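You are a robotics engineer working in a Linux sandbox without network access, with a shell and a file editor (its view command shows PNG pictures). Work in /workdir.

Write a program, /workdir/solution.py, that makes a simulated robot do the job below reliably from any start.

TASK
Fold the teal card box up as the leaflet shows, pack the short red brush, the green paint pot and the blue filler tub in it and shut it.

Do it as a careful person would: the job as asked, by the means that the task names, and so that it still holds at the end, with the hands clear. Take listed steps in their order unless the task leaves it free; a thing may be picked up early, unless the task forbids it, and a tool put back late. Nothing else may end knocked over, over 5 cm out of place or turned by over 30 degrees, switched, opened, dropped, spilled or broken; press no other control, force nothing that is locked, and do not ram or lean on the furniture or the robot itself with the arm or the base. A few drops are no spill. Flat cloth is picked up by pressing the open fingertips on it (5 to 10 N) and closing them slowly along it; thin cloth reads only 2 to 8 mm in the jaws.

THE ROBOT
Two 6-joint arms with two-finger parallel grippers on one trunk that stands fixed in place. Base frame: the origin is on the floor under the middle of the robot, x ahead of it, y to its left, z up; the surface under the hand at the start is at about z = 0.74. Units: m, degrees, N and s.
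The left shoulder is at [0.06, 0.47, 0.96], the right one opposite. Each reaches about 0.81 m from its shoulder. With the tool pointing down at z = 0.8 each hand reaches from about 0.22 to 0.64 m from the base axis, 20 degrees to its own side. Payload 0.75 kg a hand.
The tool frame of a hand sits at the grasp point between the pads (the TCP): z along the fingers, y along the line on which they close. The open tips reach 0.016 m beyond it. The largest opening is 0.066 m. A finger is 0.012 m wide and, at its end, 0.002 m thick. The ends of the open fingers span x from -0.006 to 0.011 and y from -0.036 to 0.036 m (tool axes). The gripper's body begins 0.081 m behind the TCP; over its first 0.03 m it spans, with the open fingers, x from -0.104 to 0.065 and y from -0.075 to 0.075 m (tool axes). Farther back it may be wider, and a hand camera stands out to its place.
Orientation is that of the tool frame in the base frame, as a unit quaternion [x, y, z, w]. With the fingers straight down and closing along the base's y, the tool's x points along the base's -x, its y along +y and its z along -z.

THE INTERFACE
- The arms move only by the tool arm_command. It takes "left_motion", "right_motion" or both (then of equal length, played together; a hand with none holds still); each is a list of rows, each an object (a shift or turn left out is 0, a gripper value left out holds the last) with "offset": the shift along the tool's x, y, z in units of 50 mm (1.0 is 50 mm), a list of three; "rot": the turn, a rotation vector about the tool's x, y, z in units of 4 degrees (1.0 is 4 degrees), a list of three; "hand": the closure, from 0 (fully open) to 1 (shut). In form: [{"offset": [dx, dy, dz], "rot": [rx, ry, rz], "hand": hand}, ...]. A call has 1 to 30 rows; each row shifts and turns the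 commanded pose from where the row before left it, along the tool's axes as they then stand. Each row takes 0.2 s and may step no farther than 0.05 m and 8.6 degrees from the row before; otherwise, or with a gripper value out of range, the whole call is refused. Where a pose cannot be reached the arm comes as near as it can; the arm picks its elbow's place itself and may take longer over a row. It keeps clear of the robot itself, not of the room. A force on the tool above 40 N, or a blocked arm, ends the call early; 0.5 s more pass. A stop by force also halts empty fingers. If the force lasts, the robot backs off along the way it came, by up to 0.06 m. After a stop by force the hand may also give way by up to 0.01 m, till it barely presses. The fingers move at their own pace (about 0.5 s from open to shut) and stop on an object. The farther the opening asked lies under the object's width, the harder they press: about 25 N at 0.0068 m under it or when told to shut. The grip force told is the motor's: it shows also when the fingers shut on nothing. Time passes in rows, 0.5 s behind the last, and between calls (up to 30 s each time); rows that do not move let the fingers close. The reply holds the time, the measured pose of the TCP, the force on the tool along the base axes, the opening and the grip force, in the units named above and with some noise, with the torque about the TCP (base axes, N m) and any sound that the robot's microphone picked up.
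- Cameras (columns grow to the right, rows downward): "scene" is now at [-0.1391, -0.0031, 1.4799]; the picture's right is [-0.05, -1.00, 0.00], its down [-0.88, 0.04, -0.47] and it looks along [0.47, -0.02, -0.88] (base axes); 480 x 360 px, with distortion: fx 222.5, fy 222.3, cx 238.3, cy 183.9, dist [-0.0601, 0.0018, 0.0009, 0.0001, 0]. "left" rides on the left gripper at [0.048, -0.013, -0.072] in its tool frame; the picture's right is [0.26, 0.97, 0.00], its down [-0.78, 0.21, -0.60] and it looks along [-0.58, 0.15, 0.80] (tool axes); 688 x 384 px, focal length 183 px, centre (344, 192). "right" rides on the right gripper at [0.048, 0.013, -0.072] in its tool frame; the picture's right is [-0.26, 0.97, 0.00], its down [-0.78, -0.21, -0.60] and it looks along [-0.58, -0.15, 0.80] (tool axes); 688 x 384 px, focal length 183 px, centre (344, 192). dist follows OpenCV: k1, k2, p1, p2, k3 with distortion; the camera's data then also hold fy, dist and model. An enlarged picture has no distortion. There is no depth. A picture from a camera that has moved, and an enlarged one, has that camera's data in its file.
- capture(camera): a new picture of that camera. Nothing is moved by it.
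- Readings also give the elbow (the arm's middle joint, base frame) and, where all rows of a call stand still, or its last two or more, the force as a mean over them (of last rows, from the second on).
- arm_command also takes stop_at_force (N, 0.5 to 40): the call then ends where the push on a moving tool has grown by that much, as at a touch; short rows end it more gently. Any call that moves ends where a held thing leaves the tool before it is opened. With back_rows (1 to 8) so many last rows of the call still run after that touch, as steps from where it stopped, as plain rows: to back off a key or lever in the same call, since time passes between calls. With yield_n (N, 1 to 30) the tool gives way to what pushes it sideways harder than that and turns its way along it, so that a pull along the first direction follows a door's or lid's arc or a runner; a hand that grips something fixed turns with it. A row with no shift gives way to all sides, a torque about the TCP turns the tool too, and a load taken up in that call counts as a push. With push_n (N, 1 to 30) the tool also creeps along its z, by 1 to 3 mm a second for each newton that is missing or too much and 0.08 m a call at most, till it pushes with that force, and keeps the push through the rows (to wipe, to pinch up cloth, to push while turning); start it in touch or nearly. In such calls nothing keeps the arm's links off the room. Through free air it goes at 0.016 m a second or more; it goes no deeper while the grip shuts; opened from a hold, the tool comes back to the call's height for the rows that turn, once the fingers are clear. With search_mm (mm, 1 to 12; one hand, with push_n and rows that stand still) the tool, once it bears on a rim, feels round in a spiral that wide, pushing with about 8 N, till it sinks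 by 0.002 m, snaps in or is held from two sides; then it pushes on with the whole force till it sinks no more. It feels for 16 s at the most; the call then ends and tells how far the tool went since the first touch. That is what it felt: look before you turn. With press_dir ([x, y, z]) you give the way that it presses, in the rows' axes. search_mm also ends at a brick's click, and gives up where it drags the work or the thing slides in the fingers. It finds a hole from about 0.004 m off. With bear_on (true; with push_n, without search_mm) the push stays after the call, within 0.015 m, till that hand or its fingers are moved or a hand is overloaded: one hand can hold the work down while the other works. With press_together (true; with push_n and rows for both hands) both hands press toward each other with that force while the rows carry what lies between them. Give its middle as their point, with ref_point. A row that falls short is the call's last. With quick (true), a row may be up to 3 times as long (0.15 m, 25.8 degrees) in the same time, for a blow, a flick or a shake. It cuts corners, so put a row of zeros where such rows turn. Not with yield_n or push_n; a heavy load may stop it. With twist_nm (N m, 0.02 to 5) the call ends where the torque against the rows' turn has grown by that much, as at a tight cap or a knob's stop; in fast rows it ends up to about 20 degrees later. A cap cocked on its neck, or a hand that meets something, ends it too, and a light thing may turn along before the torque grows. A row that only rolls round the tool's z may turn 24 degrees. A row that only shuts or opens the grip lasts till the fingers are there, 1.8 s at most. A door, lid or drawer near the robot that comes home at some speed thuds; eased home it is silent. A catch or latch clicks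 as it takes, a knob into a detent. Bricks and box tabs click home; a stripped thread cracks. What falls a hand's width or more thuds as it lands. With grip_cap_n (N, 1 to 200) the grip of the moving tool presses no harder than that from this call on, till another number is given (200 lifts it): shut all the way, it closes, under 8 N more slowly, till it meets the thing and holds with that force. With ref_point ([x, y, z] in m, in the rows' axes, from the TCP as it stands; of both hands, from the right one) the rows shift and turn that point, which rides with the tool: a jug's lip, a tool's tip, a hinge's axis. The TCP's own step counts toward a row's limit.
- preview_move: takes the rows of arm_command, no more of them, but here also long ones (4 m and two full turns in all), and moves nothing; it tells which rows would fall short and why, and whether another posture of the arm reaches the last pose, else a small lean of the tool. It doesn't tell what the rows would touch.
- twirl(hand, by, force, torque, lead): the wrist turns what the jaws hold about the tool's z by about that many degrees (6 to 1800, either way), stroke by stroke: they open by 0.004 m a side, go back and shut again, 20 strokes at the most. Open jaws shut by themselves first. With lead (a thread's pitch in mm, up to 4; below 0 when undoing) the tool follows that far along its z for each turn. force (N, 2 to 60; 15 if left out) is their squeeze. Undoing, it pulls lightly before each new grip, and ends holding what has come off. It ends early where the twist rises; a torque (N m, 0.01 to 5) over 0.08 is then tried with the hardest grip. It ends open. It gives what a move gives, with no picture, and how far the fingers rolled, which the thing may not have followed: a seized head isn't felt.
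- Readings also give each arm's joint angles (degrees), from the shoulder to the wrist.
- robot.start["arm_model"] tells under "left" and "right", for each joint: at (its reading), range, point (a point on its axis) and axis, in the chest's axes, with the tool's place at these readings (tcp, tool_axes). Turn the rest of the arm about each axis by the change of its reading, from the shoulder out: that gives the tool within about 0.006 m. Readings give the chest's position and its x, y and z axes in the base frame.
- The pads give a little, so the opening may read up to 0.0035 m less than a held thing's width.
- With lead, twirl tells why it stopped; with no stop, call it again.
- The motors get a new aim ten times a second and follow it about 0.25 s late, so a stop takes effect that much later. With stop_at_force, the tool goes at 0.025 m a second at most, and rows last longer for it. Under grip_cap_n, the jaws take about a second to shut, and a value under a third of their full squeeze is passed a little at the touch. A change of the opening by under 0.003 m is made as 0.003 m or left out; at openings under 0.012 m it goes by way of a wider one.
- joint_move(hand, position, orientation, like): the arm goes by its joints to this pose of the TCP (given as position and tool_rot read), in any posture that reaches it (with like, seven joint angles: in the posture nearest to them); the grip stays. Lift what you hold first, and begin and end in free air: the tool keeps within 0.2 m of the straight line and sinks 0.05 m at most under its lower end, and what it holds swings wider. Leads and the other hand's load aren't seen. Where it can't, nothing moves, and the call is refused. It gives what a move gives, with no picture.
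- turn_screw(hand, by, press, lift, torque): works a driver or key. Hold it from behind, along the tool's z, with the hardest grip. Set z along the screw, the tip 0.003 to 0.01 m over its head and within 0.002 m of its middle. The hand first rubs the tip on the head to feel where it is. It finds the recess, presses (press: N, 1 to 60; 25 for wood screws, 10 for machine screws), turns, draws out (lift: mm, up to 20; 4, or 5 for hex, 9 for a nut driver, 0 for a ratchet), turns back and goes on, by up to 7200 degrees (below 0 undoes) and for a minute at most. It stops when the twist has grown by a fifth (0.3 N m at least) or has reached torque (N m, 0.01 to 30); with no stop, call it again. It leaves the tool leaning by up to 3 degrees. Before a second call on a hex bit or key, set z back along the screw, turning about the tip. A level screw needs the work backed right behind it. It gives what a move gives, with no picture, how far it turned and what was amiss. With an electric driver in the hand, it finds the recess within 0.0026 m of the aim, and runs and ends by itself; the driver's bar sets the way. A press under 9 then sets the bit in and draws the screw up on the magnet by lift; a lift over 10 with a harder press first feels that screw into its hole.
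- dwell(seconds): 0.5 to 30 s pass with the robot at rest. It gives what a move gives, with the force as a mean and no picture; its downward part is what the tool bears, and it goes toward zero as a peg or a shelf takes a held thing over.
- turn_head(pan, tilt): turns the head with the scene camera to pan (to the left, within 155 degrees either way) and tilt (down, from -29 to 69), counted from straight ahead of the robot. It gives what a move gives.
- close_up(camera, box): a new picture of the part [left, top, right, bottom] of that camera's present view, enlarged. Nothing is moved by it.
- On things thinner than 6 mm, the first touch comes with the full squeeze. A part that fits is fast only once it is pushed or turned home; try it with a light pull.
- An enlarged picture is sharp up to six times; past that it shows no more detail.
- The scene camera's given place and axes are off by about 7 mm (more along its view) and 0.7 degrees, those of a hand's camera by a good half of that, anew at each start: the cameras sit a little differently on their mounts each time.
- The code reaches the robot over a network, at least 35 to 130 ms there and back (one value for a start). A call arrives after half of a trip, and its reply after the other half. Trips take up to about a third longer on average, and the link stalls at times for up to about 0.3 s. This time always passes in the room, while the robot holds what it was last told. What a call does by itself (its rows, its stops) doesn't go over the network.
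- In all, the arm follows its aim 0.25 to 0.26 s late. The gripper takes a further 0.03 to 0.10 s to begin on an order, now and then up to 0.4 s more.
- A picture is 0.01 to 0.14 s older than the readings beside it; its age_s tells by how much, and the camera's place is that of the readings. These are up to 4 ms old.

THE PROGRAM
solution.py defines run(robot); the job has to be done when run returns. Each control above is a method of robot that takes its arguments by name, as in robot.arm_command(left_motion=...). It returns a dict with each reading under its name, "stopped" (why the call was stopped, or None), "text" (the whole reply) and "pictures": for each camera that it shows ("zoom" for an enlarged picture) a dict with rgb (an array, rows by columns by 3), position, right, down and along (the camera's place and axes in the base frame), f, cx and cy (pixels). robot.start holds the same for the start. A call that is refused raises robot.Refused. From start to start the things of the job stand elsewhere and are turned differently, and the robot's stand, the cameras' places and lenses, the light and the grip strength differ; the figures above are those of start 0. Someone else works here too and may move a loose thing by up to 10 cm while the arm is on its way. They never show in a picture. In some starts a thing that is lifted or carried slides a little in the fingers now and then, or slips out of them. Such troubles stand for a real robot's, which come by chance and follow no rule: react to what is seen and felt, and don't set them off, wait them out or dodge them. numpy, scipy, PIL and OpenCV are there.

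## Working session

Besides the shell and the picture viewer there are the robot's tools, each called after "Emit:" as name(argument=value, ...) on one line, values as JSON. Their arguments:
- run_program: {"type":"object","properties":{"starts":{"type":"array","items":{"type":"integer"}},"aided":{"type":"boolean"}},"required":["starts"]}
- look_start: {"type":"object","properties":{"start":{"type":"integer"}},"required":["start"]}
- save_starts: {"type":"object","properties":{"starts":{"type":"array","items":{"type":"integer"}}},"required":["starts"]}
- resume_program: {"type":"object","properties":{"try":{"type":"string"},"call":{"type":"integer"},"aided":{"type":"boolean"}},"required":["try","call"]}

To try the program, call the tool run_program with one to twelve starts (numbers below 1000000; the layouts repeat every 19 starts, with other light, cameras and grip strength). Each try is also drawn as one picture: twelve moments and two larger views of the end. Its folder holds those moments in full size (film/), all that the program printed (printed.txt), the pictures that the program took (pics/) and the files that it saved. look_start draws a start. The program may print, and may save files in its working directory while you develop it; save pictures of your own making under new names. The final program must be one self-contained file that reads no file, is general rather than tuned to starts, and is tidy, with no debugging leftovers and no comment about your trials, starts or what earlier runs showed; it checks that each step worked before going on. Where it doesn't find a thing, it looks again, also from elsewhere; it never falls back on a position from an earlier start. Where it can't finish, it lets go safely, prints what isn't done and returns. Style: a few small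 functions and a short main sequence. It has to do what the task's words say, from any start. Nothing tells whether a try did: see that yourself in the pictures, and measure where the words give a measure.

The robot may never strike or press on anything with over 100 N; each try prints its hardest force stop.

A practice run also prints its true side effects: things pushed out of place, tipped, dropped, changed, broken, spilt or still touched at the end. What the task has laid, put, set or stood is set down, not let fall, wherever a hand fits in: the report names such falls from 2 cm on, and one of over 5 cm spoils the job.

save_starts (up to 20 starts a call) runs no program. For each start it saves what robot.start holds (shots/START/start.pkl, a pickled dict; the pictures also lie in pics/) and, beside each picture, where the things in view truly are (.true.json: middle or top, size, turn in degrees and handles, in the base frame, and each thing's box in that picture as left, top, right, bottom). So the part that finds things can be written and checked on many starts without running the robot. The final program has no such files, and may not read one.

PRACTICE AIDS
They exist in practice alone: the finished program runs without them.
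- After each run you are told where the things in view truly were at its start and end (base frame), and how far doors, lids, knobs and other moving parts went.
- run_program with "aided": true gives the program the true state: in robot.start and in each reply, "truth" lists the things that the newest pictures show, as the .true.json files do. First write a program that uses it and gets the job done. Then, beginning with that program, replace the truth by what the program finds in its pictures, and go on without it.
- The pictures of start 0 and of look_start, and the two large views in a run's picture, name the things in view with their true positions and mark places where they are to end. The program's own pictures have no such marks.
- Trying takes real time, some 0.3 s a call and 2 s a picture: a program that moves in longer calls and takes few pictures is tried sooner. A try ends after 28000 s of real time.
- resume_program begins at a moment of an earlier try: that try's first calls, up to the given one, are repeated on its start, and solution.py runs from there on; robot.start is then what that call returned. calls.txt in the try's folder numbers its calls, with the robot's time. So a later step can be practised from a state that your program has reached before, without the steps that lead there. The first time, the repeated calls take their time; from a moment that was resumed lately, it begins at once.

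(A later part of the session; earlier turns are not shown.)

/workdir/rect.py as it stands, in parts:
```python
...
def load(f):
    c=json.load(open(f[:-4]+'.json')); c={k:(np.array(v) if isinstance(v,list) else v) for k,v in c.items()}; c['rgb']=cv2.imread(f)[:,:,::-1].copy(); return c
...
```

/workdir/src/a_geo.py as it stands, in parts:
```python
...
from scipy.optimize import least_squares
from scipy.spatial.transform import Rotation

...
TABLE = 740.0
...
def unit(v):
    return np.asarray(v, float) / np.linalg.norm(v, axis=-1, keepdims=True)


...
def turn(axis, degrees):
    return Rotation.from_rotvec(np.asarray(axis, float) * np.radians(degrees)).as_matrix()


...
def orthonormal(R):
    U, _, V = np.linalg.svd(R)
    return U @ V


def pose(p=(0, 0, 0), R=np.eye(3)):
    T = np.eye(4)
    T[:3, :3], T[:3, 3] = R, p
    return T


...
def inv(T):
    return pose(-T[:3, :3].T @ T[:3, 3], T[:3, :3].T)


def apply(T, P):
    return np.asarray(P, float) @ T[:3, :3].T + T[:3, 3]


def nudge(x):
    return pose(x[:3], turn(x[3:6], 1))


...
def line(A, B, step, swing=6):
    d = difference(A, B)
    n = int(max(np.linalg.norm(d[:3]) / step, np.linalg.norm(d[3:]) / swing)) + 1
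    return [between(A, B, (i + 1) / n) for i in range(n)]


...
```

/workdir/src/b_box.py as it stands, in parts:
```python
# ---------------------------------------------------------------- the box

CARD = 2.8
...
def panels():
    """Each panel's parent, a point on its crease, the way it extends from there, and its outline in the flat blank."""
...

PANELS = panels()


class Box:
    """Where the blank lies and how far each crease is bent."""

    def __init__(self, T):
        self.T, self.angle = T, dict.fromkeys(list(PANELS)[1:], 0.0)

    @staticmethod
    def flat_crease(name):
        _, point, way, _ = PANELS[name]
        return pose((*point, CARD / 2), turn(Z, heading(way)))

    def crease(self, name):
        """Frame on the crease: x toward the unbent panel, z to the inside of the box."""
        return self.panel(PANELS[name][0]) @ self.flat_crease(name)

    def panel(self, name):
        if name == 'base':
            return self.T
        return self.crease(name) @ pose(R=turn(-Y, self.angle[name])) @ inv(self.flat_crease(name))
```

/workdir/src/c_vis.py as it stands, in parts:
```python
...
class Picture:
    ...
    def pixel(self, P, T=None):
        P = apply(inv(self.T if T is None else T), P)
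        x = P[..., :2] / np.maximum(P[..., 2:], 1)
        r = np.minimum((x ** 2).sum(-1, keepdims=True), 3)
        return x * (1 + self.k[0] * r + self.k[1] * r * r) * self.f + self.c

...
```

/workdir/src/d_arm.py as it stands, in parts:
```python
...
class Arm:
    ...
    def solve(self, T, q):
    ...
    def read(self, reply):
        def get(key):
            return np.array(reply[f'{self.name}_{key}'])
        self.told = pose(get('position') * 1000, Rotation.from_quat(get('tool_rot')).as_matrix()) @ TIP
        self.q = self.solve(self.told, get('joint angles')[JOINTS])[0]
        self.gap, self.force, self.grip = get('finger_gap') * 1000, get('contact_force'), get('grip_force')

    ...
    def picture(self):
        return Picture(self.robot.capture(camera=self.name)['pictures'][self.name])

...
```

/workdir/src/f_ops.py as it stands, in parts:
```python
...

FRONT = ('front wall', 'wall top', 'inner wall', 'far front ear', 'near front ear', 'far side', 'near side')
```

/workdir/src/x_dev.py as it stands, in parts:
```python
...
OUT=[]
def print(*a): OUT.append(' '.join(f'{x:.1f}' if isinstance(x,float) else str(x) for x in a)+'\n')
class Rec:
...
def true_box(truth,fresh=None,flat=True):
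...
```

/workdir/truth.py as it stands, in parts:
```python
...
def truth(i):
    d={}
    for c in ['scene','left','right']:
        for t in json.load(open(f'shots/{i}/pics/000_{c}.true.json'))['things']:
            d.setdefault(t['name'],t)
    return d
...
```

View /workdir/pics/m.png

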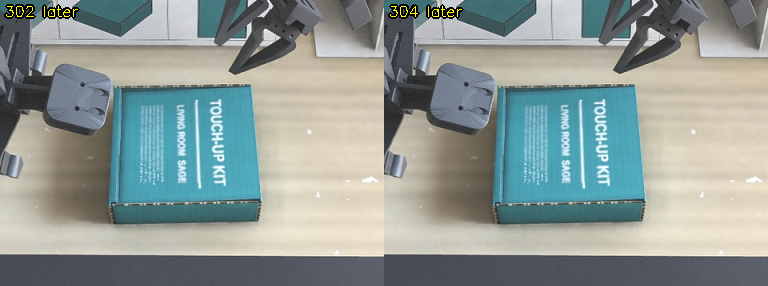

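```bash
cd /workdir && cp -r src old/src_043 && nproc && cat truth.py rect.py | head -60; python3 - <<'E'
import pickle
st,log=pickle.load(open('runs/043_start0/log.pkl','rb'))
for n,f,k,d in log[:4]: print(n,f,list(d['pictures']),list(d.keys())[:30])
print(log[1][3]['text'])
print([ (n,f,{a:b for a,b in d['pictures']['zoom'].items()}) for n,f,k,d in log if f=='close_up'][0])
E
ls runs/0{03,04,08,10,16}*/pics | head -60; ls shots
```

```text
2
import json,glob,numpy as np,pickle
def truth(i):
    d={}
    for c in ['scene','left','right']:
        for t in json.load(open(f'shots/{i}/pics/000_{c}.true.json'))['things']:
            d.setdefault(t['name'],t)
    return d
if __name__=='__main__':
  names=set()
  for i in range(19):
    d=truth(i); names|=set(d)
    s=pickle.load(open(f'shots/{i}/start.pkl','rb'))
    b=d['teal card box']
    print(i,b['centre'],b['size'],b['yaw'],d['teal card box inside']['size'],'|',*[(n.split()[-1],d[n]['centre'][:2],d[n]['yaw']) for n in ['short red brush','green paint pot','blue filler tub','leaflet'] if n in d], s['head pan, tilt'], s['chest position'])
  print(names)
  for i in range(19):
    d=truth(i)
    print([d[n]['size'] for n in ['short red brush','green paint pot','blue filler tub','leaflet'] if n in d])
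import cv2,numpy as np,json,glob
def load(f):
    c=json.load(open(f[:-4]+'.json')); c={k:(np.array(v) if isinstance(v,list) else v) for k,v in c.items()}; c['rgb']=cv2.imread(f)[:,:,::-1].copy(); return c
def proj(c,X):
    d=X-c['position']; z=d@c['along']; return np.stack([c['cx']+c['f']*(d@c['right'])/z,c['cy']+c['f']*(d@c['down'])/z],-1)
if __name__=='__main__':
  a=np.radians(-1.0); R=np.array([[np.cos(a),-np.sin(a),0],[np.sin(a),np.cos(a),0],[0,0,1]])
  s=2.8
  v,u=np.meshgrid(np.arange(200,-350,-1/s),np.arange(150,-150,-1/s))
  X=np.stack([u,v,u*0+2],-1)/1000@R.T+[0.42,-0.146,0.74]
  out=np.zeros(u.shape+(3,)); W=np.zeros(u.shape)+1e-6
  for n in range(5,11):
    c=load(f'runs/003_start14/pics/{n:03d}_zoom.png'); p=proj(c,X).astype(np.float32)
    w=np.clip(np.minimum(np.minimum(p[...,0],479-p[...,0]),np.minimum(p[...,1],357-p[...,1])),0,None)
    out+=cv2.remap(c['rgb'],p[...,0]-.5,p[...,1]-.5,cv2.INTER_CUBIC)*w[...,None]; W+=w
  out=(out/W[...,None]).astype(np.uint8)[:,:,::-1].copy()
  cv2.imwrite('pics/rect_raw.png',out)
  for t in range(-350,201,50):
    x=int((200-t)*s); cv2.line(out,(x,0),(x,12),(0,0,255)); cv2.putText(out,str(t),(x+2,24),0,0.4,(0,0,255))
  for t in range(-150,151,50):
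    y=int((150-t)*s); cv2.line(out,(0,y),(12,y),(0,0,255)); cv2.putText(out,str(t),(14,y),0,0.4,(0,0,255))
  cv2.imwrite('pics/rect.png',out)
277 arm_command [] ['stopped', 'text', 'time_s', 'left_position', 'left_tool_rot', 'left_contact_force', 'left_moment', 'left_finger_gap', 'left_grip_force', 'left_joint angles', 'left_elbow', 'right_position', 'right_tool_rot', 'right_contact_force', 'right_moment', 'right_finger_gap', 'right_grip_force', 'right_joint angles', 'right_elbow', "left joints allow a turn about the tool's z of", 'chest position', 'chest axes', 'head pan, tilt', 'truth', 'pictures', 'tag']
278 arm_command [] ['stopped', 'text', 'time_s', 'left_position', 'left_tool_rot', 'left_contact_force', 'left_mean force', 'left_moment', 'left_finger_gap', 'left_grip_force', 'left_joint angles', 'left_elbow', 'right_position', 'right_tool_rot', 'right_contact_force', 'right_mean force', 'right_moment', 'right_finger_gap', 'right_grip_force', 'right_joint angles', 'right_elbow', "left joints allow a turn about the tool's z of", 'chest position', 'chest axes', 'head pan, tilt', 'truth', 'pictures', 'tag']
279 arm_command [] ['stopped', 'text', 'time_s', 'left_position', 'left_tool_rot', 'left_contact_force', 'left_mean force', 'left_moment', 'left_finger_gap', 'left_grip_force', 'left_joint angles', 'left_elbow', 'right_position', 'right_tool_rot', 'right_contact_force', 'right_mean force', 'right_moment', 'right_finger_gap', 'right_grip_force', 'right_joint angles', 'right_elbow', "left joints allow a turn about the tool's z of", 'chest position', 'chest axes', 'head pan, tilt', 'truth', 'pictures', 'tag']
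280 arm_command [] ['stopped', 'text', 'time_s', 'left_position', 'left_tool_rot', 'left_contact_force', 'left_moment', 'left_finger_gap', 'left_grip_force', 'left_joint angles', 'left_elbow', 'right_position', 'right_tool_rot', 'right_contact_force', 'right_moment', 'right_finger_gap', 'right_grip_force', 'right_joint angles', 'right_elbow', "right joints allow a turn about the tool's z of", 'chest position', 'chest axes', 'head pan, tilt', 'truth', 'pictures', 'tag']
time_s: 661.0
left_position: [0.4266, 0.0619, 0.7767]
left_tool_rot: [-0.649, 0.719, -0.194, -0.156]
left_contact_force: [0.7, -0.6, 3.5]
left_mean force: [0.39, -0.42, 3.89]
left_moment: [0.12, 0.02, 0.04]
left_finger_gap: 0.002
left_grip_force: 25.4
left_joint angles: [40.8, 42.2, 0.0, 87.3, 36.7, 35.3, 97.3]
left_elbow: [0.2459, 0.309, 1.1422]
right_position: [0.3311, -0.2974, 0.8981]
right_tool_rot: [0.017, 1.0, 0.015, 0.005]
right_contact_force: [1.6, 1.4, -0.4]
right_mean force: [0.94, 0.7, -0.76]
right_moment: [0.03, 0.01, 0.05]
right_finger_gap: 0.0623
right_grip_force: 0.1
right_joint angles: [31.7, 0.8, 0.0, 121.8, 1.5, 56.0, 32.7]
right_elbow: [0.1139, -0.437, 1.2591]
left joints allow a turn about the tool's z of: [270.0, -70.0]
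chest position: [-0.0002, 0.0001, 0.96]
chest axes: [[1.0, 0.0, 0.0], [0.0, 1.0, 0.0], [0.0, 0.0, 1.0]]
head pan, tilt: [-0.1, 58.1]
(288, 'close_up', {'position': array([-1.3390e-01, -1.0000e-04,  1.4849e+00]), 'right': array([-0.0011, -1.    ,  0.    ]), 'down': array([-0.8491,  0.001 , -0.5282]), 'along': array([ 5.282e-01, -6.000e-04, -8.491e-01]), 'f': 655.0, 'cx': 231.8, 'cy': 218.1, 'age_s': 0.037})
runs/003_start14/pics:
000_left.json
000_left.png
000_right.json
000_right.png
000_scene.json
000_scene.png
004_scene.json
004_scene.png
005_zoom.json
005_zoom.png
006_zoom.json
006_zoom.png
007_zoom.json
007_zoom.png
008_zoom.json
008_zoom.png
009_zoom.json
009_zoom.png
010_zoom.json
010_zoom.png
012_scene.json
012_scene.png
014_zoom.json
014_zoom.png
015_zoom.json
015_zoom.png
017_zoom.json
017_zoom.png
018_right.json
018_right.png
022_zoom.json
022_zoom.png
023_zoom.json
023_zoom.png
025_zoom.json
025_zoom.png
026_right.json
026_right.png

runs/004_start10/pics:
000_left.json
000_left.png
000_right.json
000_right.png
000_scene.json
000_scene.png
004_scene.json
004_scene.png
006_left.json
006_left.png
008_left.json
008_left.png
011_left.json
011_left.png
013_left.json
013_left.png
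016_left.json
016_left.png
018_left.json
0
1
10
11
12
13
14
15
16
17
18
2
3
4
5
6
7
8
9
```

```bash
cd /workdir && python3 truth.py | head -20 | cut -c1-260; python3 - <<'E'
import cv2,numpy as np
T=[]
for i in range(19):
    im=cv2.imread(f'shots/{i}/pics/000_scene.png')[20:260,40:440]; cv2.putText(im:=im.copy(),str(i),(4,20),0,.7,(0,255,255),2); T.append(im)
T.append(T[0]*0)
cv2.imwrite('pics/m.png',np.vstack([np.hstack(T[i:i+4]) for i in range(0,20,4)]))
E
```

```text
0 [0.324, -0.05, 0.741] [0.173, 0.173, 0.003] -160.0 [0.146, 0.136] | ('brush', [0.38, 0.311], -38.0) ('pot', [0.413, 0.16], 0.0) ('tub', [0.491, 0.271], 42.0) ('leaflet', [0.644, 0.089], -90.0) [-2.6, 62.2] [-0.0002, 0.0001, 0.96]
1 [0.436, -0.287, 0.741] [0.173, 0.173, 0.003] 176.0 [0.146, 0.136] | ('brush', [0.428, 0.09], -137.0) ('pot', [0.549, -0.044], 83.0) ('tub', [0.458, -0.015], -176.0) [-2.9, 39.3] [0.0, 0.0002, 0.9599]
2 [0.371, -0.213, 0.741] [0.173, 0.173, 0.003] -176.0 [0.146, 0.136] | ('brush', [0.313, 0.047], -13.0) ('pot', [0.49, -0.018], 178.0) ('tub', [0.442, 0.051], -75.0) ('leaflet', [0.651, 0.003], -98.0) [7.6, 55.2] [-0.0001, -0.0001, 0.96]
3 [0.482, -0.206, 0.741] [0.173, 0.173, 0.003] 152.0 [0.146, 0.136] | ('brush', [0.455, 0.165], 23.0) ('pot', [0.558, 0.084], 127.0) ('tub', [0.55, 0.297], -21.0) [9.6, 59.0] [-0.0, -0.0, 0.9599]
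4 [0.339, -0.049, 0.741] [0.173, 0.173, 0.003] 148.0 [0.146, 0.136] | ('brush', [0.298, 0.301], -28.0) ('pot', [0.284, 0.169], 60.0) ('tub', [0.436, 0.267], -103.0) [8.5, 54.6] [-0.0003, 0.0002, 0.96]
5 [0.285, -0.249, 0.741] [0.173, 0.173, 0.003] 161.0 [0.146, 0.136] | ('brush', [0.331, 0.039], 95.0) ('pot', [0.342, 0.218], 57.0) ('tub', [0.415, 0.049], 125.0) ('leaflet', [0.606, -0.036], -91.0) [6.5, 58.0] [-0.0001, -0.0001, 0.9601]
6 [0.381, -0.209, 0.741] [0.173, 0.173, 0.003] -172.0 [0.146, 0.136] | ('brush', [0.418, 0.025], -34.0) ('pot', [0.315, 0.193], 33.0) ('tub', [0.469, 0.218], -37.0) [6.6, 56.1] [-0.0001, -0.0003, 0.96]
7 [0.323, -0.21, 0.741] [0.173, 0.173, 0.003] -164.0 [0.146, 0.136] | ('brush', [0.359, 0.228], 42.0) ('pot', [0.399, 0.072], 161.0) ('tub', [0.319, 0.057], -85.0) [4.6, 67.5] [0.0, -0.0001, 0.9602]
8 [0.401, -0.11, 0.741] [0.173, 0.173, 0.003] 158.0 [0.146, 0.136] | ('brush', [0.446, 0.276], 110.0) ('pot', [0.55, 0.143], -6.0) ('tub', [0.322, 0.141], 46.0) [7.4, 55.1] [0.0, 0.0, 0.9601]
9 [0.323, -0.25, 0.741] [0.173, 0.173, 0.003] 159.0 [0.146, 0.136] | ('brush', [0.339, 0.183], -23.0) ('pot', [0.348, 0.07], -71.0) ('tub', [0.343, -0.007], -70.0) ('leaflet', [0.592, -0.037], -91.0) [3.9, 55.9] [-0.0, -0.0, 0.9599]
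10 [0.355, -0.221, 0.741] [0.173, 0.173, 0.003] -177.0 [0.146, 0.136] | ('brush', [0.45, 0.161], 87.0) ('pot', [0.294, 0.062], 168.0) ('tub', [0.485, 0.038], -136.0) [8.3, 57.0] [-0.0, 0.0001, 0.96]
11 [0.326, -0.176, 0.741] [0.173, 0.173, 0.003] -176.0 [0.146, 0.136] | ('brush', [0.307, 0.168], -147.0) ('pot', [0.398, 0.083], 74.0) ('tub', [0.35, 0.255], -4.0) ('leaflet', [0.621, 0.101], -85.0) [10.6, 58.3] [-0.0, -0.0001, 0.9601]
12 [0.364, -0.127, 0.741] [0.173, 0.173, 0.003] 154.0 [0.146, 0.136] | ('brush', [0.439, 0.121], -178.0) ('pot', [0.318, 0.134], 29.0) ('tub', [0.498, 0.192], -92.0) [-13.5, 59.4] [-0.0002, -0.0, 0.9601]
13 [0.373, -0.129, 0.741] [0.173, 0.173, 0.003] 176.0 [0.146, 0.136] | ('brush', [0.351, 0.24], -40.0) ('pot', [0.451, 0.106], -49.0) ('tub', [0.454, 0.214], 169.0) ('leaflet', [0.628, 0.066], -84.0) [22.4, 54.7] [-0.0, 0.0, 0.96]
14 [0.42, -0.146, 0.741] [0.173, 0.173, 0.003] 179.0 [0.146, 0.136] | ('brush', [0.347, 0.243], 152.0) ('pot', [0.54, 0.153], 14.0) ('tub', [0.32, 0.125], -90.0) [-10.9, 61.8] [0.0001, 0.0, 0.9601]
15 [0.304, -0.222, 0.741] [0.173, 0.173, 0.003] -180.0 [0.146, 0.136] | ('brush', [0.445, 0.223], -140.0) ('pot', [0.389, 0.054], -138.0) ('tub', [0.291, 0.141], -22.0) ('leaflet', [0.626, -0.48], 90.0) [-5.1, 53.8] [0.0, -0.0, 0.96]
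16 [0.342, -0.238, 0.741] [0.173, 0.173, 0.003] 147.0 [0.146, 0.136] | ('brush', [0.292, 0.065], 132.0) ('pot', [0.444, 0.054], 99.0) ('tub', [0.436, 0.201], -65.0) ('leaflet', [0.644, 0.006], -85.0) [-0.1, 51.4] [-0.0002, 0.0001, 0.9599]
17 [0.345, -0.006, 0.741] [0.173, 0.173, 0.003] 164.0 [0.146, 0.136] | ('brush', [0.398, 0.197], -150.0) ('pot', [0.378, 0.315], 104.0) ('tub', [0.299, 0.372], -104.0) ('leaflet', [0.592, 0.241], -86.0) [14.1, 55.4] [0.0001, 0.0001, 0.9601]
18 [0.347, -0.2, 0.741] [0.173, 0.173, 0.003] -166.0 [0.146, 0.136] | ('brush', [0.348, 0.285], -93.0) ('pot', [0.447, 0.266], 2.0) ('tub', [0.388, 0.102], 6.0) ('leaflet', [0.633, 0.082], -88.0) [-2.3, 56.6] [0.0001, -0.0, 0.9601]
{'short red brush', 'teal card box front wall', 'teal card box wall top', 'teal card box inner wall', 'teal card box left lid wing', 'teal card box', 'teal card box right side', 'teal card box right lid wing', 'teal card box inside', 'leaflet', 'teal card box 
```

View /workdir/pics/m.png

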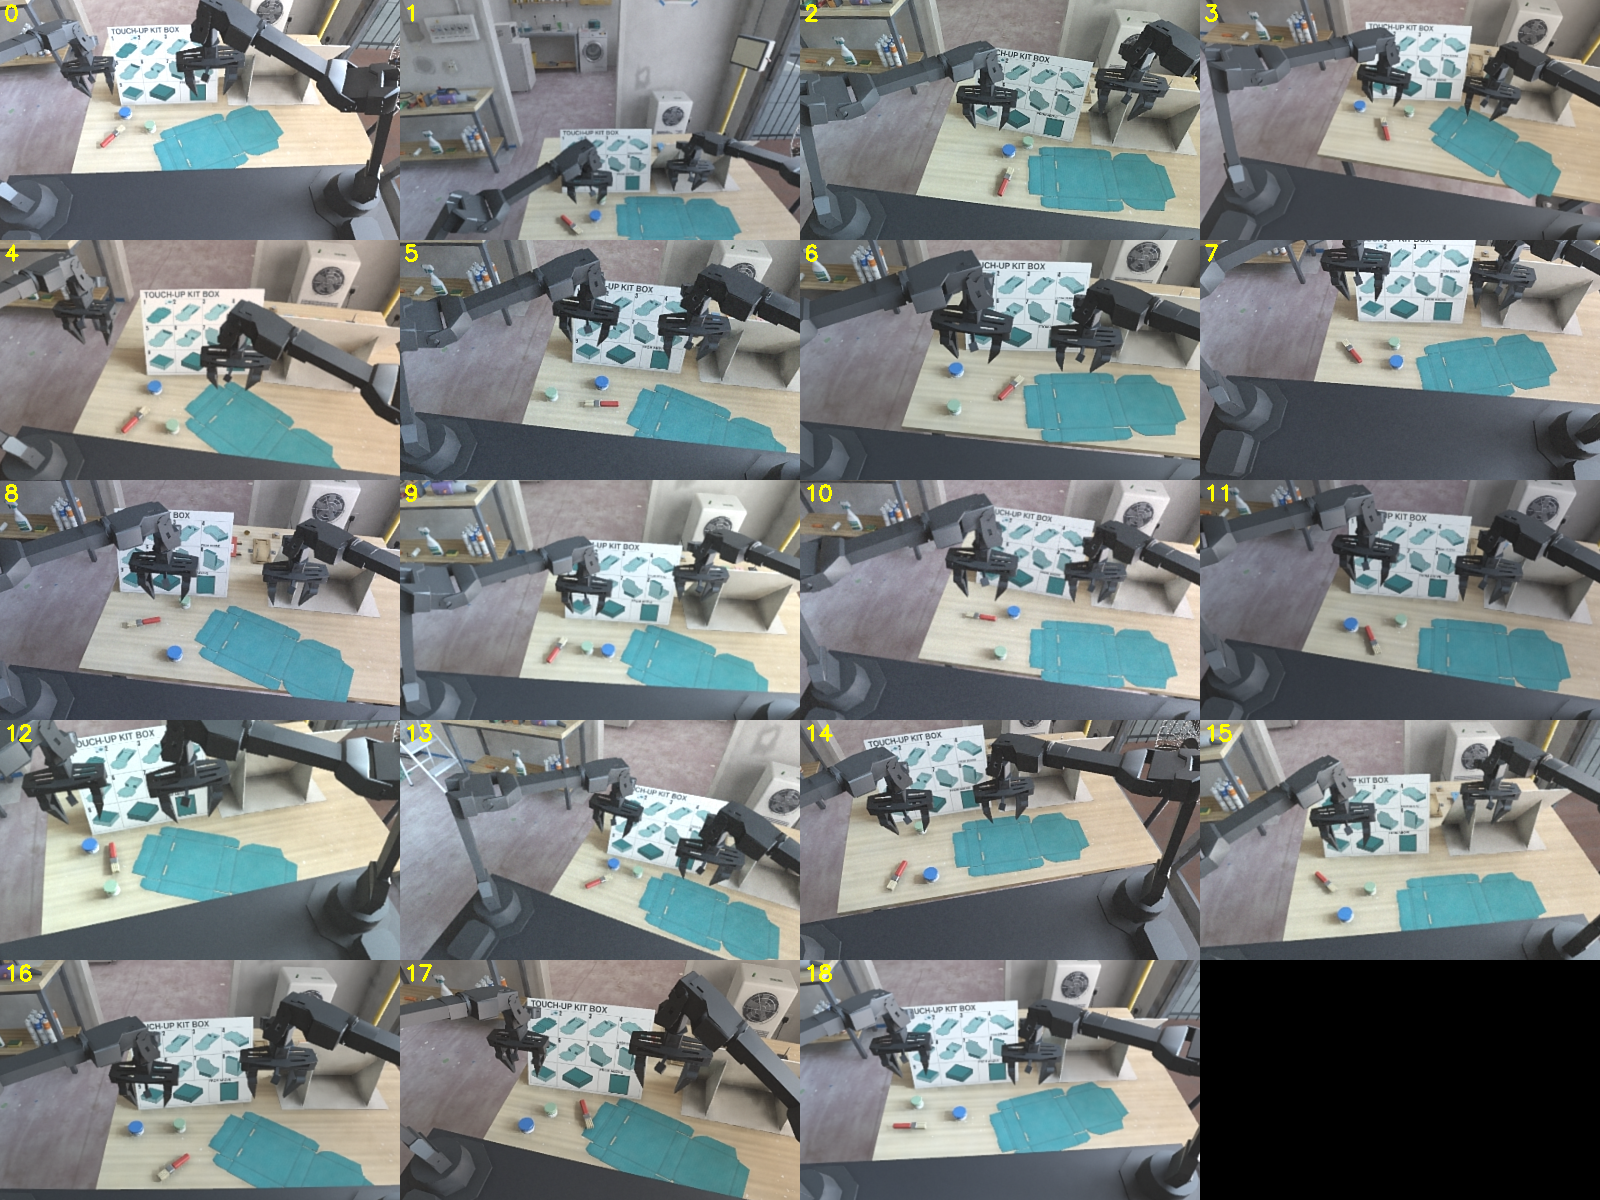

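```bash
cd /workdir && cat > top.py <<'E'
import sys,pickle,cv2,numpy as np
sys.path.insert(0,'/workdir')
exec(''.join(open(f'src/{n}.py').read() for n in ('a_geo','b_box','c_vis')))
def top(pic,s=3):
    y,x=np.meshgrid(np.arange(600,-750,-s),np.arange(720,120,-s)); p=pic.pixel(np.stack([x,y,x*0+TABLE],-1)).astype(np.float32)
    im=cv2.remap(pic.rgb,p[...,0],p[...,1],cv2.INTER_LINEAR).astype(np.uint8)[...,::-1].copy()
    for t in range(-700,601,100): cv2.line(im,((600-t)//s,0),((600-t)//s,999),(0,0,255) if t==0 else (90,90,90),1)
    for t in range(200,701,100): cv2.line(im,(0,(720-t)//s),(999,(720-t)//s),(0,0,255) if t==500 else (90,90,90),1)
    return im
if __name__=='__main__':
    T=[]
    for i in range(19):
        im=top(Picture(pickle.load(open(f'shots/{i}/start.pkl','rb'))['pictures']['scene'])); cv2.putText(im,str(i),(4,20),0,.7,(0,255,255),2); T.append(im)
    T.append(T[0]*0)
    cv2.imwrite('pics/m.png',np.vstack([np.hstack(T[i:i+4]) for i in range(0,20,4)]))
E
python3 top.py
```

```text
(no output)
```

View /workdir/pics/m.png

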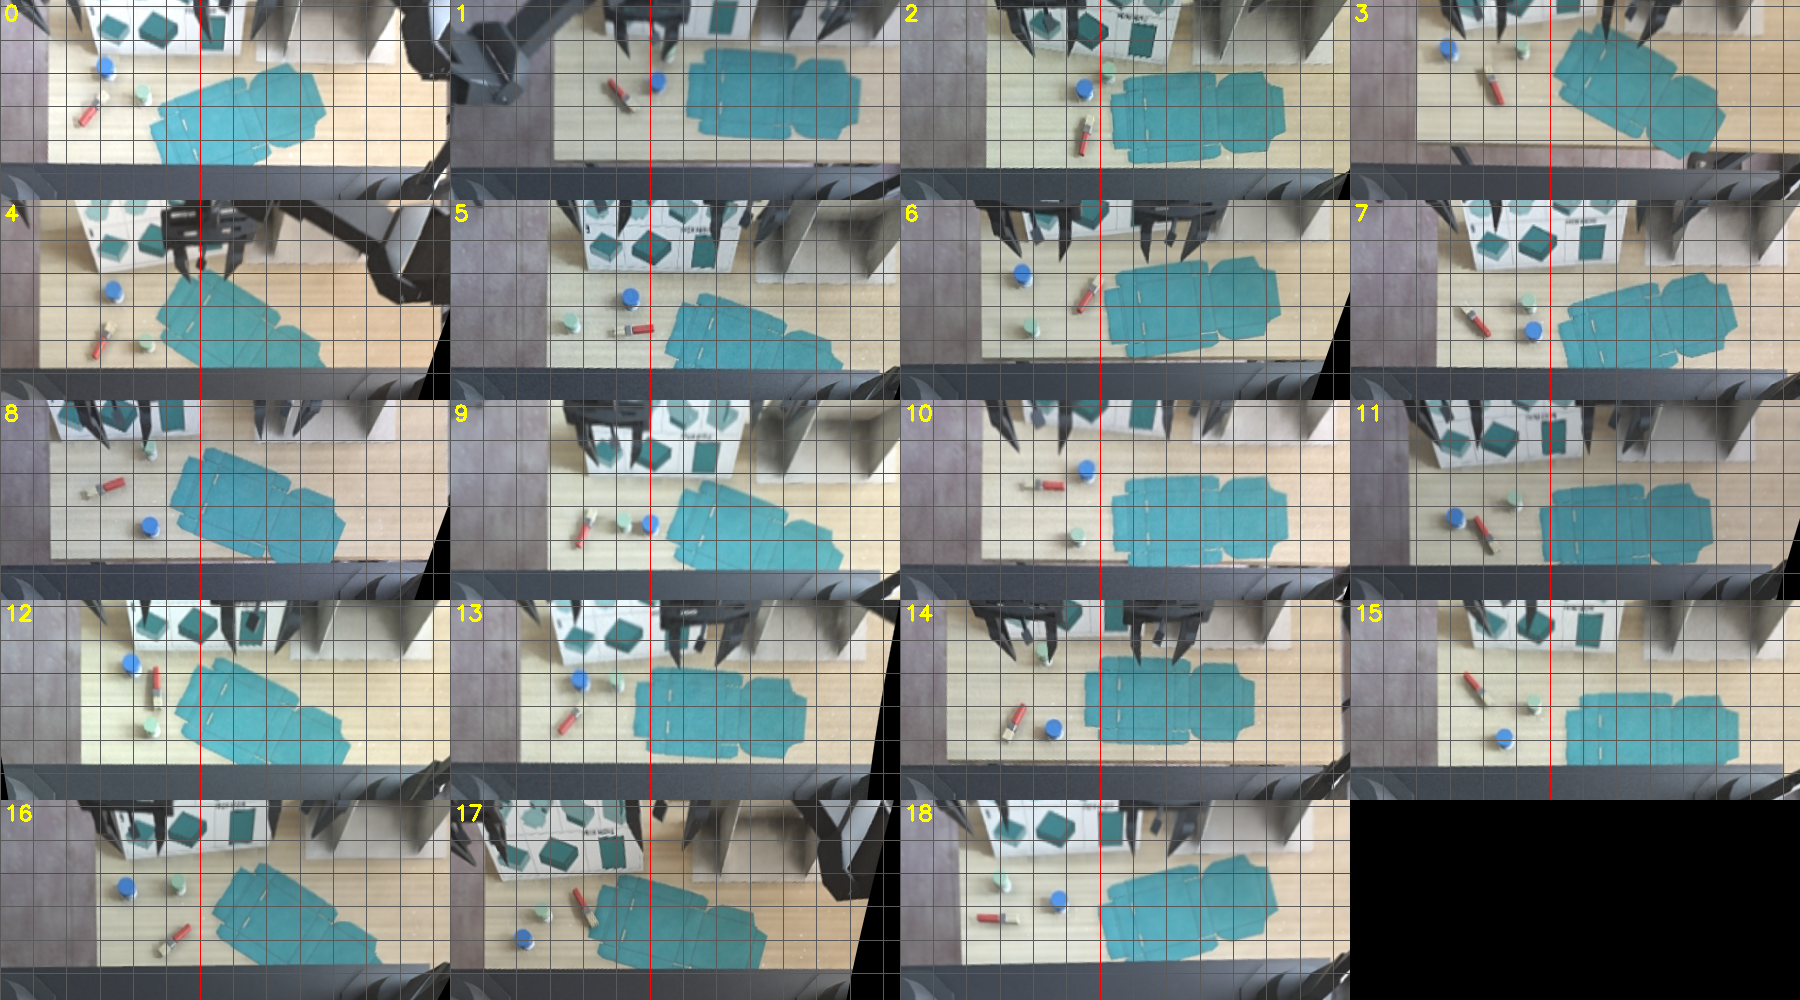

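```bash
cd /workdir && python3 - <<'E'
import importlib.machinery,glob,collections
v=importlib.machinery.SourceFileLoader('v','v').load_module()
for r in sorted(glob.glob('runs/*')):
    try: P=v.pictures(r)
    except Exception as e: print(r,'x'); continue
    print(r[5:],' '.join(f"{n}{'z' if f=='close_up' else k['camera'][0]}:{d['tag'][:6]}" for (n,f,k,d),fn in P if f=='close_up' and k['camera']=='scene' or k['camera']=='scene')[:200])
E
./v 039 2 1.0 wings packed top
```

```text
runs/002_start0 x
runs/003_start14 x
runs/004_start10 x
runs/004_start11 x
runs/005_start0 x
runs/039_start0 6Traceback (most recent call last):
  File "<stdin>", line 6, in <module>
  File "<stdin>", line 6, in <genexpr>
KeyError: 'tag'
```

View /workdir/pics/m.png

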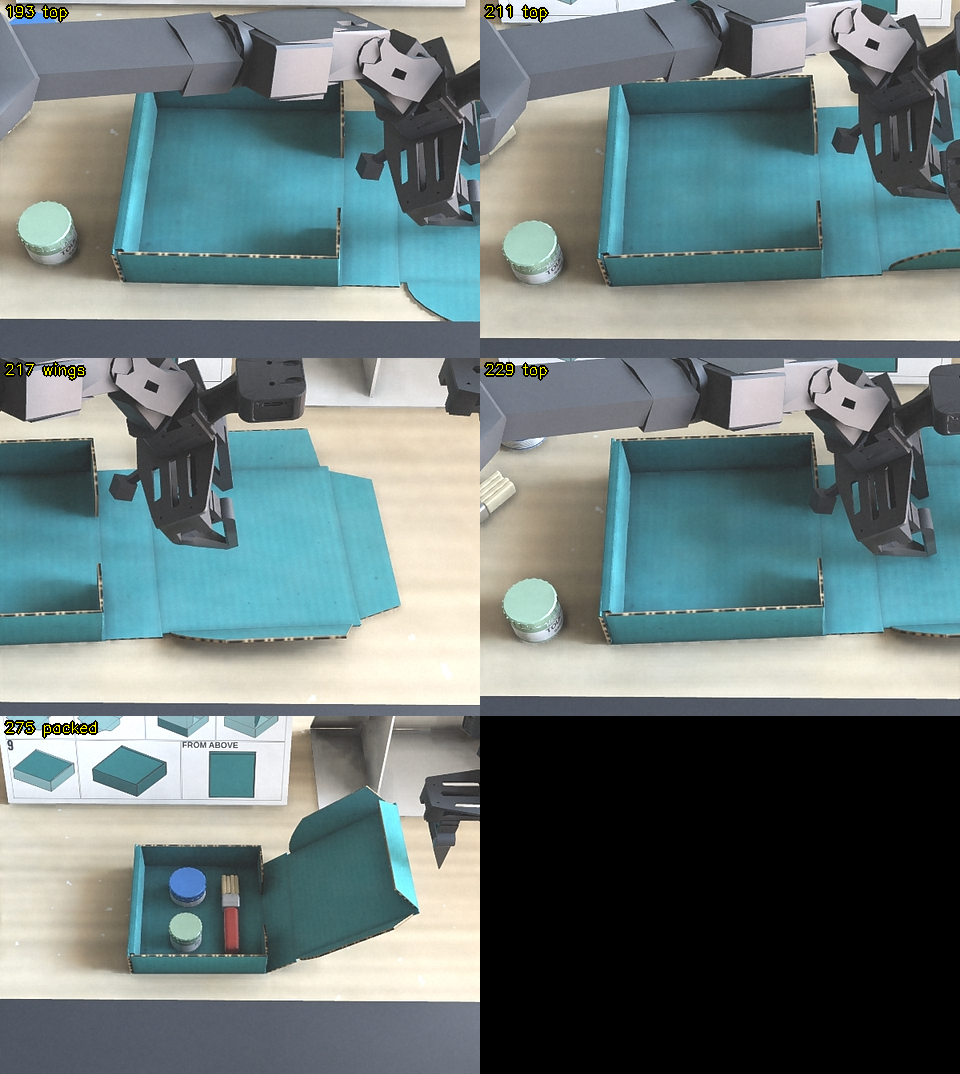

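```bash
cd /workdir && python3 - <<'E'
s=open('src/b_box.py').read()
i=s.index("PANELS = panels()")
s=s[:i]+'''PANELS = panels()
SLOTS = [[(30, 83.3), (30, 79), (65.5, 79), (65.5, 83.3)][::-1], [(-30, 83.3), (-30, 79), (-65.5, 79), (-65.5, 83.3)]]


def rim(outline, hole=False):
    """Points along an outline of the flat blank, each with the direction that leads off the card."""
    corners, points = np.array(outline, float), []
    sense = np.sign(cv2.contourArea(corners.astype(np.float32), True)) * (-1 if hole else 1)
    for a, b in zip(corners, np.roll(corners, -1, 0)):
        t = unit(b - a)
        points += [[*(a + t * s), 0, sense * t[1], -sense * t[0], 0] for s in np.arange(3, np.linalg.norm(b - a) - 2.9, 3)]
    return np.array(points)


RIMS = {name: rim(panel[3]) for name, panel in PANELS.items()}
RIMS['base'] = np.vstack([rim(slot, True) for slot in SLOTS])
HULLS = {name: ConvexHull(panel[3]).equations for name, panel in PANELS.items()}


def family(name):
    return [name] + [member for child, panel in PANELS.items() if panel[0] == name for member in family(child)]


class Box:
    """Where the box stands and how far each crease is bent."""

    def __init__(self, T):
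        self.T, self.angle = T, dict.fromkeys(list(PANELS)[1:], 0.0)

    @staticmethod
    def flat_crease(name):
        _, point, way, _ = PANELS[name]
        return pose((*point, CARD / 2), np.array([[*way, 0], [-way[1], way[0], 0], Z]).T)

    def crease(self, name):
        """Frame on the crease: x toward the unbent panel, z to the inside of the box."""
        return self.panel(PANELS[name][0]) @ self.flat_crease(name)

    def panel(self, name):
        if name == 'base':
            return self.T
        return self.crease(name) @ pose(R=turn(-Y, self.angle[name])) @ inv(self.flat_crease(name))

    def corners(self, name):
        return apply(self.panel(name), [(u, v, CARD / 2) for u, v in PANELS[name][3]])

    def covers(self, eye, P, own):
        """Whether a panel other than a point's own lies between the eye and the point."""
        hit = np.zeros(len(P), bool)
        for name, hull in HULLS.items():
            back = inv(self.panel(name))
            start, ends = apply(back, eye) - CARD / 2 * Z, apply(back, P) - CARD / 2 * Z
            share = start[2] / (start[2] - ends[:, 2] + 1e-9)
            through = (start + share[:, None] * (ends - start))[:, :2]
            hit |= (own != name) & (share > 0) & (share < 1) & ((through @ hull[:, :2].T + hull[:, 2]).max(1) < 0)
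        return hit

    def edges(self, eye, names=tuple(PANELS)):
        """The visible points where the teal faces end, with the directions off the card and along its edge."""
        parts, own = [], []
        for name in names:
            T, points = self.panel(name), RIMS[name]
            face = CARD * (apply(inv(T), eye)[2] > 0)
            parts.append([apply(T, points[:, :3] + face * Z), points[:, 3:] @ T[:3, :3].T,
                          np.cross(points[:, 3:], Z) @ T[:3, :3].T])
            own += [name] * len(points)
        edges = np.concatenate(parts, 1)
        return edges[:, ~self.covers(eye, edges[0], np.array(own))]


'''
open('src/b_box.py','w').write(s)
s=open('src/a_geo.py').read()
s=s.replace("from scipy.spatial.transform","from scipy.spatial import ConvexHull\nfrom scipy.spatial.transform")
s=s[:s.index("# ---------------------------------------------------------------- the box")] if "- the box" in s else s
open('src/a_geo.py','w').write(s)
E
head -5 src/b_box.py; tail -5 src/a_geo.py
cat > src/c_vis.py <<'E'
# ---------------------------------------------------------------- pictures

class Picture:
    def __init__(self, data, correction=np.eye(4)):
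        self.T = correction @ pose(np.array(data['position']) * 1000,
                                   orthonormal(np.array([data['right'], data['down'], data['along']]).T))
        self.f = np.array([data['f'], data.get('fy', data['f'])])
        self.c = np.array([data['cx'], data['cy']]) - 0.5
        self.k = data.get('dist', [0, 0])
        self.rgb = cv2.GaussianBlur(data['rgb'].astype(np.float32), (0, 0), 0.8)
        self.teal = self.rgb[..., 1:].mean(-1) - self.rgb[..., 0]
        self.tint = self.teal / (self.teal + 2 * self.rgb[..., 0] + 20)

    def pixel(self, P, T=None):
        P = apply(inv(self.T if T is None else T), P)
        x = P[..., :2] / np.maximum(P[..., 2:], 1)
        r = np.minimum((x ** 2).sum(-1, keepdims=True), 3)
        return x * (1 + self.k[0] * r + self.k[1] * r * r) * self.f + self.c

    def inside(self, p, margin=4):
        h, w = self.teal.shape
        return (p[..., 0] > margin) & (p[..., 0] < w - 1 - margin) & (p[..., 1] > margin) & (p[..., 1] < h - 1 - margin)

    def across(self, edges, T=None):
        """Pixels of edge points, and the unit steps in the picture that lead off the card."""
        P, off, along = edges
        p = self.pixel(P, T)
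        t = unit(self.pixel(P + along, T) - p + 1e-9)
        n = np.stack([-t[:, 1], t[:, 0]], 1)
        return p, n * np.sign(((self.pixel(P + off, T) - p) * n).sum(1))[:, None]


def sample(image, p):
    return map_coordinates(image, [p[..., 1], p[..., 0]], order=1, mode='nearest')


def teal_ends(pic, T, edges, reach):
    """For each edge point, the place within reach (pixels) where the teal ends most sharply."""
    p, n = pic.across(edges, T)
    s = np.arange(-reach - 2, reach + 2.1, 0.5)
    path = p[:, None] + s[:, None] * n[:, None]
    teal, tint = sample(pic.teal, path), sample(pic.tint, path)
    drop = (teal[:, :-4] - teal[:, 4:]) * (tint[:, :-4] > 0.16)
    i, k = np.arange(len(p)), drop.argmax(1).clip(1, len(s) - 6)
    a, b, c = drop[i, k - 1], drop[i, k], drop[i, k + 1]
    off = s[k + 2] + 0.25 * (a - c) / np.minimum(a - 2 * b + c, -1e-6)
    ok = pic.inside(p) & (apply(inv(T), edges[0])[:, 2] > 30) & (abs(off) < reach + 0.5)
    ok &= (b > 8) & (tint[i, k] - tint[i, k + 4] > 0.08)
    if reach > 5:
        ok &= sample(pic.tint, p + (off + 5)[:, None] * n) < 0.1
    return ok, p + off[:, None] * n, n


def fit_edges(pic, camera, count, edges, reaches):
    """The numbers x for which camera(x) sees the edges where the picture has them, their information, and the hits."""
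    x = np.zeros(count)
    for reach in reaches:
        ok, found, n = teal_ends(pic, camera(x), edges, reach)
        if ok.sum() < 25:
            return None

        def miss(x):
            return ((pic.pixel(edges[0, ok], camera(x)) - found[ok]) * n[ok]).sum(1)
        for _ in range(4):
            r = miss(x)
            J = np.stack([(miss(x + e * 0.01) - r) / 0.01 for e in np.eye(count)], 1)
            w = 1 / (1 + (r / (reach / 5 + 0.1)) ** 2)
            information = J.T @ (J * w[:, None])
            x = x - np.linalg.solve(information + np.eye(count) * reach * 0.01, J.T @ (w * r))
    return x, information, abs(r) < 1


def locate_camera(pic, T, blank, reaches):
    """The camera's pose and its information matrix from a view of the flat blank, starting at a guess T."""
    edges = blank.edges(T[:3, 3])
    edges = edges[:, ~blank.covers(T[:3, 3], edges[0] + 3 * edges[1] - 2 * Z, '') | (abs(apply(inv(blank.T), edges[0])[:, 1] - 81) < 3)]
    fit = fit_edges(pic, lambda x: T @ nudge(x), 6, edges, reaches)
    return (T @ nudge(fit[0]), fit[1], fit[2].sum()) if fit and fit[2].mean() > 0.75 else None


def locate_box(pic, box, reaches=(12, 8, 5, 3, 2, 2)):
    """The box's pose on the table, starting from where it is thought to be, and how many edge points agree."""
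    def moved(x):
        return box.T @ nudge([x[0], x[1], 0, 0, 0, x[2]])
    fit = fit_edges(pic, lambda x: box.T @ inv(moved(x)) @ pic.T, 3, box.edges(pic.T[:3, 3]), reaches)
    if fit is None:
        return box.T, 0
    return moved(fit[0]), fit[2].sum(), np.linalg.eigvalsh(np.linalg.inv(np.linalg.inv(fit[1])[:2, :2]))[0]


def match(pic, box, names):
    """How many edge points of these panels lie where teal ends in the picture."""
    p, n = pic.across(box.edges(pic.T[:3, 3], names))
    within, beyond = sample(pic.tint, p - 1.5 * n), sample(pic.tint, p + 1.5 * n)
    return (np.clip((within - beyond - 0.04) / 0.16, 0, 1) * (within > 0.16) * pic.inside(p)).sum()


def measure(pic, box, name, angles):
    """Set a crease to the angle that fits the picture best; it stays as it is if the panel can't be seen."""
    before, scores = box.angle[name], []
    for box.angle[name] in angles:
        scores.append(match(pic, box, family(name)))
    box.angle[name] = angles[np.argmax(scores)] if max(scores) > 6 else before
    return max(scores)


E
cat > tv.py <<'E'
import sys,pickle,glob,json,cv2,time,numpy as np,importlib.machinery
exec(''.join(open(f).read() for f in sorted(glob.glob('/workdir/src/*.py'))).replace('def print(*a)','def print_(*a)'))
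v=importlib.machinery.SourceFileLoader('v','v').load_module()
def shots(run):
    st,log=pickle.load(open(v.find(run)+'/log.pkl','rb')); truth={t['name']:t for t in st.get('truth',[])}; T={}
    for n,f,k,d in log:
        fresh=[t['name'] for t in d.get('truth',[])]; truth.update({t['name']:t for t in d.get('truth',[])}); T[n]=(dict(truth),fresh)
    for (n,f,k,d),fn in v.pictures(v.find(run)):
        data=dict(list(d['pictures'].values())[0]); data['rgb']=cv2.imread(fn)[...,::-1]
        yield n,f,k['camera'],d.get('tag',''),data,T[n]
def draw(pic,box,data,name='pics/m.png',s=2):
    im=cv2.resize(np.ascontiguousarray(data['rgb'][...,::-1]),None,fx=s,fy=s,interpolation=cv2.INTER_CUBIC); e=box.edges(pic.T[:3,3]); ok,f,n=teal_ends(pic,pic.T,e,2)
    for p,o in zip(pic.pixel(e[0]),ok): cv2.circle(im,tuple(((p+.5)*s).astype(int).tolist()),1,(0,0,255) if o else (0,255,255),-1)
    if name: cv2.imwrite(name,im)
    return im
E
python3 - <<'E'
exec(open('tv.py').read())
for r in ('024','029','033','039'):
    print(r,[(n,tag) for n,f,c,tag,data,t in shots(r) if c=='scene'])
S={n:(d,t) for n,f,c,tag,d,t in shots('039')}
d,t=S[217]; pic=Picture(d); box=true_box(*t); 
for n in('far front ear','near front ear'): box.angle[n]=90
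x,A,h=fit_edges(pic,lambda x:pic.T@nudge(x),6,box.edges(pic.T[:3,3]),(20,12,8,5,3,2,2)); print(x,h.sum(),h.mean())
C=pic.T@nudge(x)@inv(pic.T); pickle.dump(C,open('C0.pkl','wb'))
d,t=S[275]; box=true_box(*t); box.angle.update({'far front ear':90,'near front ear':90}); draw(Picture(d,C),box,d)
E
```

```text
# ---------------------------------------------------------------- the box

CARD = 2.8
FAR, NEAR = 'far', 'near'

    for count, *key in keys[1:]:
        rows += list(np.linspace(rows[-1], key, count + 1)[1:])
    return rows


024 [(69, 'broken'), (74, 'top'), (93, 'broken'), (98, 'top'), (115, 'ear')]
029 [(115, 'ear'), (122, 'ear'), (132, 'tipped'), (135, 'under'), (142, 'stand'), (148, 'upright'), (150, 'roll'), (152, 'roll'), (154, 'roll')]
033 [(148, 'upright'), (158, 'sq'), (165, 'ear'), (172, 'ear'), (180, 'ears')]
039 [(193, 'top'), (211, 'top'), (217, 'wings'), (229, 'top'), (235, 'flap'), (241, 'tipped'), (244, 'under'), (248, 'stand'), (275, 'packed'), (286, 'beside'), (288, 'squeezed'), (291, 'in'), (302, 'later'), (304, 'later'), (306, 'later'), (307, 'end')]
[ 5.8  5.  -2.   0.1  0.  -0.4] 266 0.83125
```

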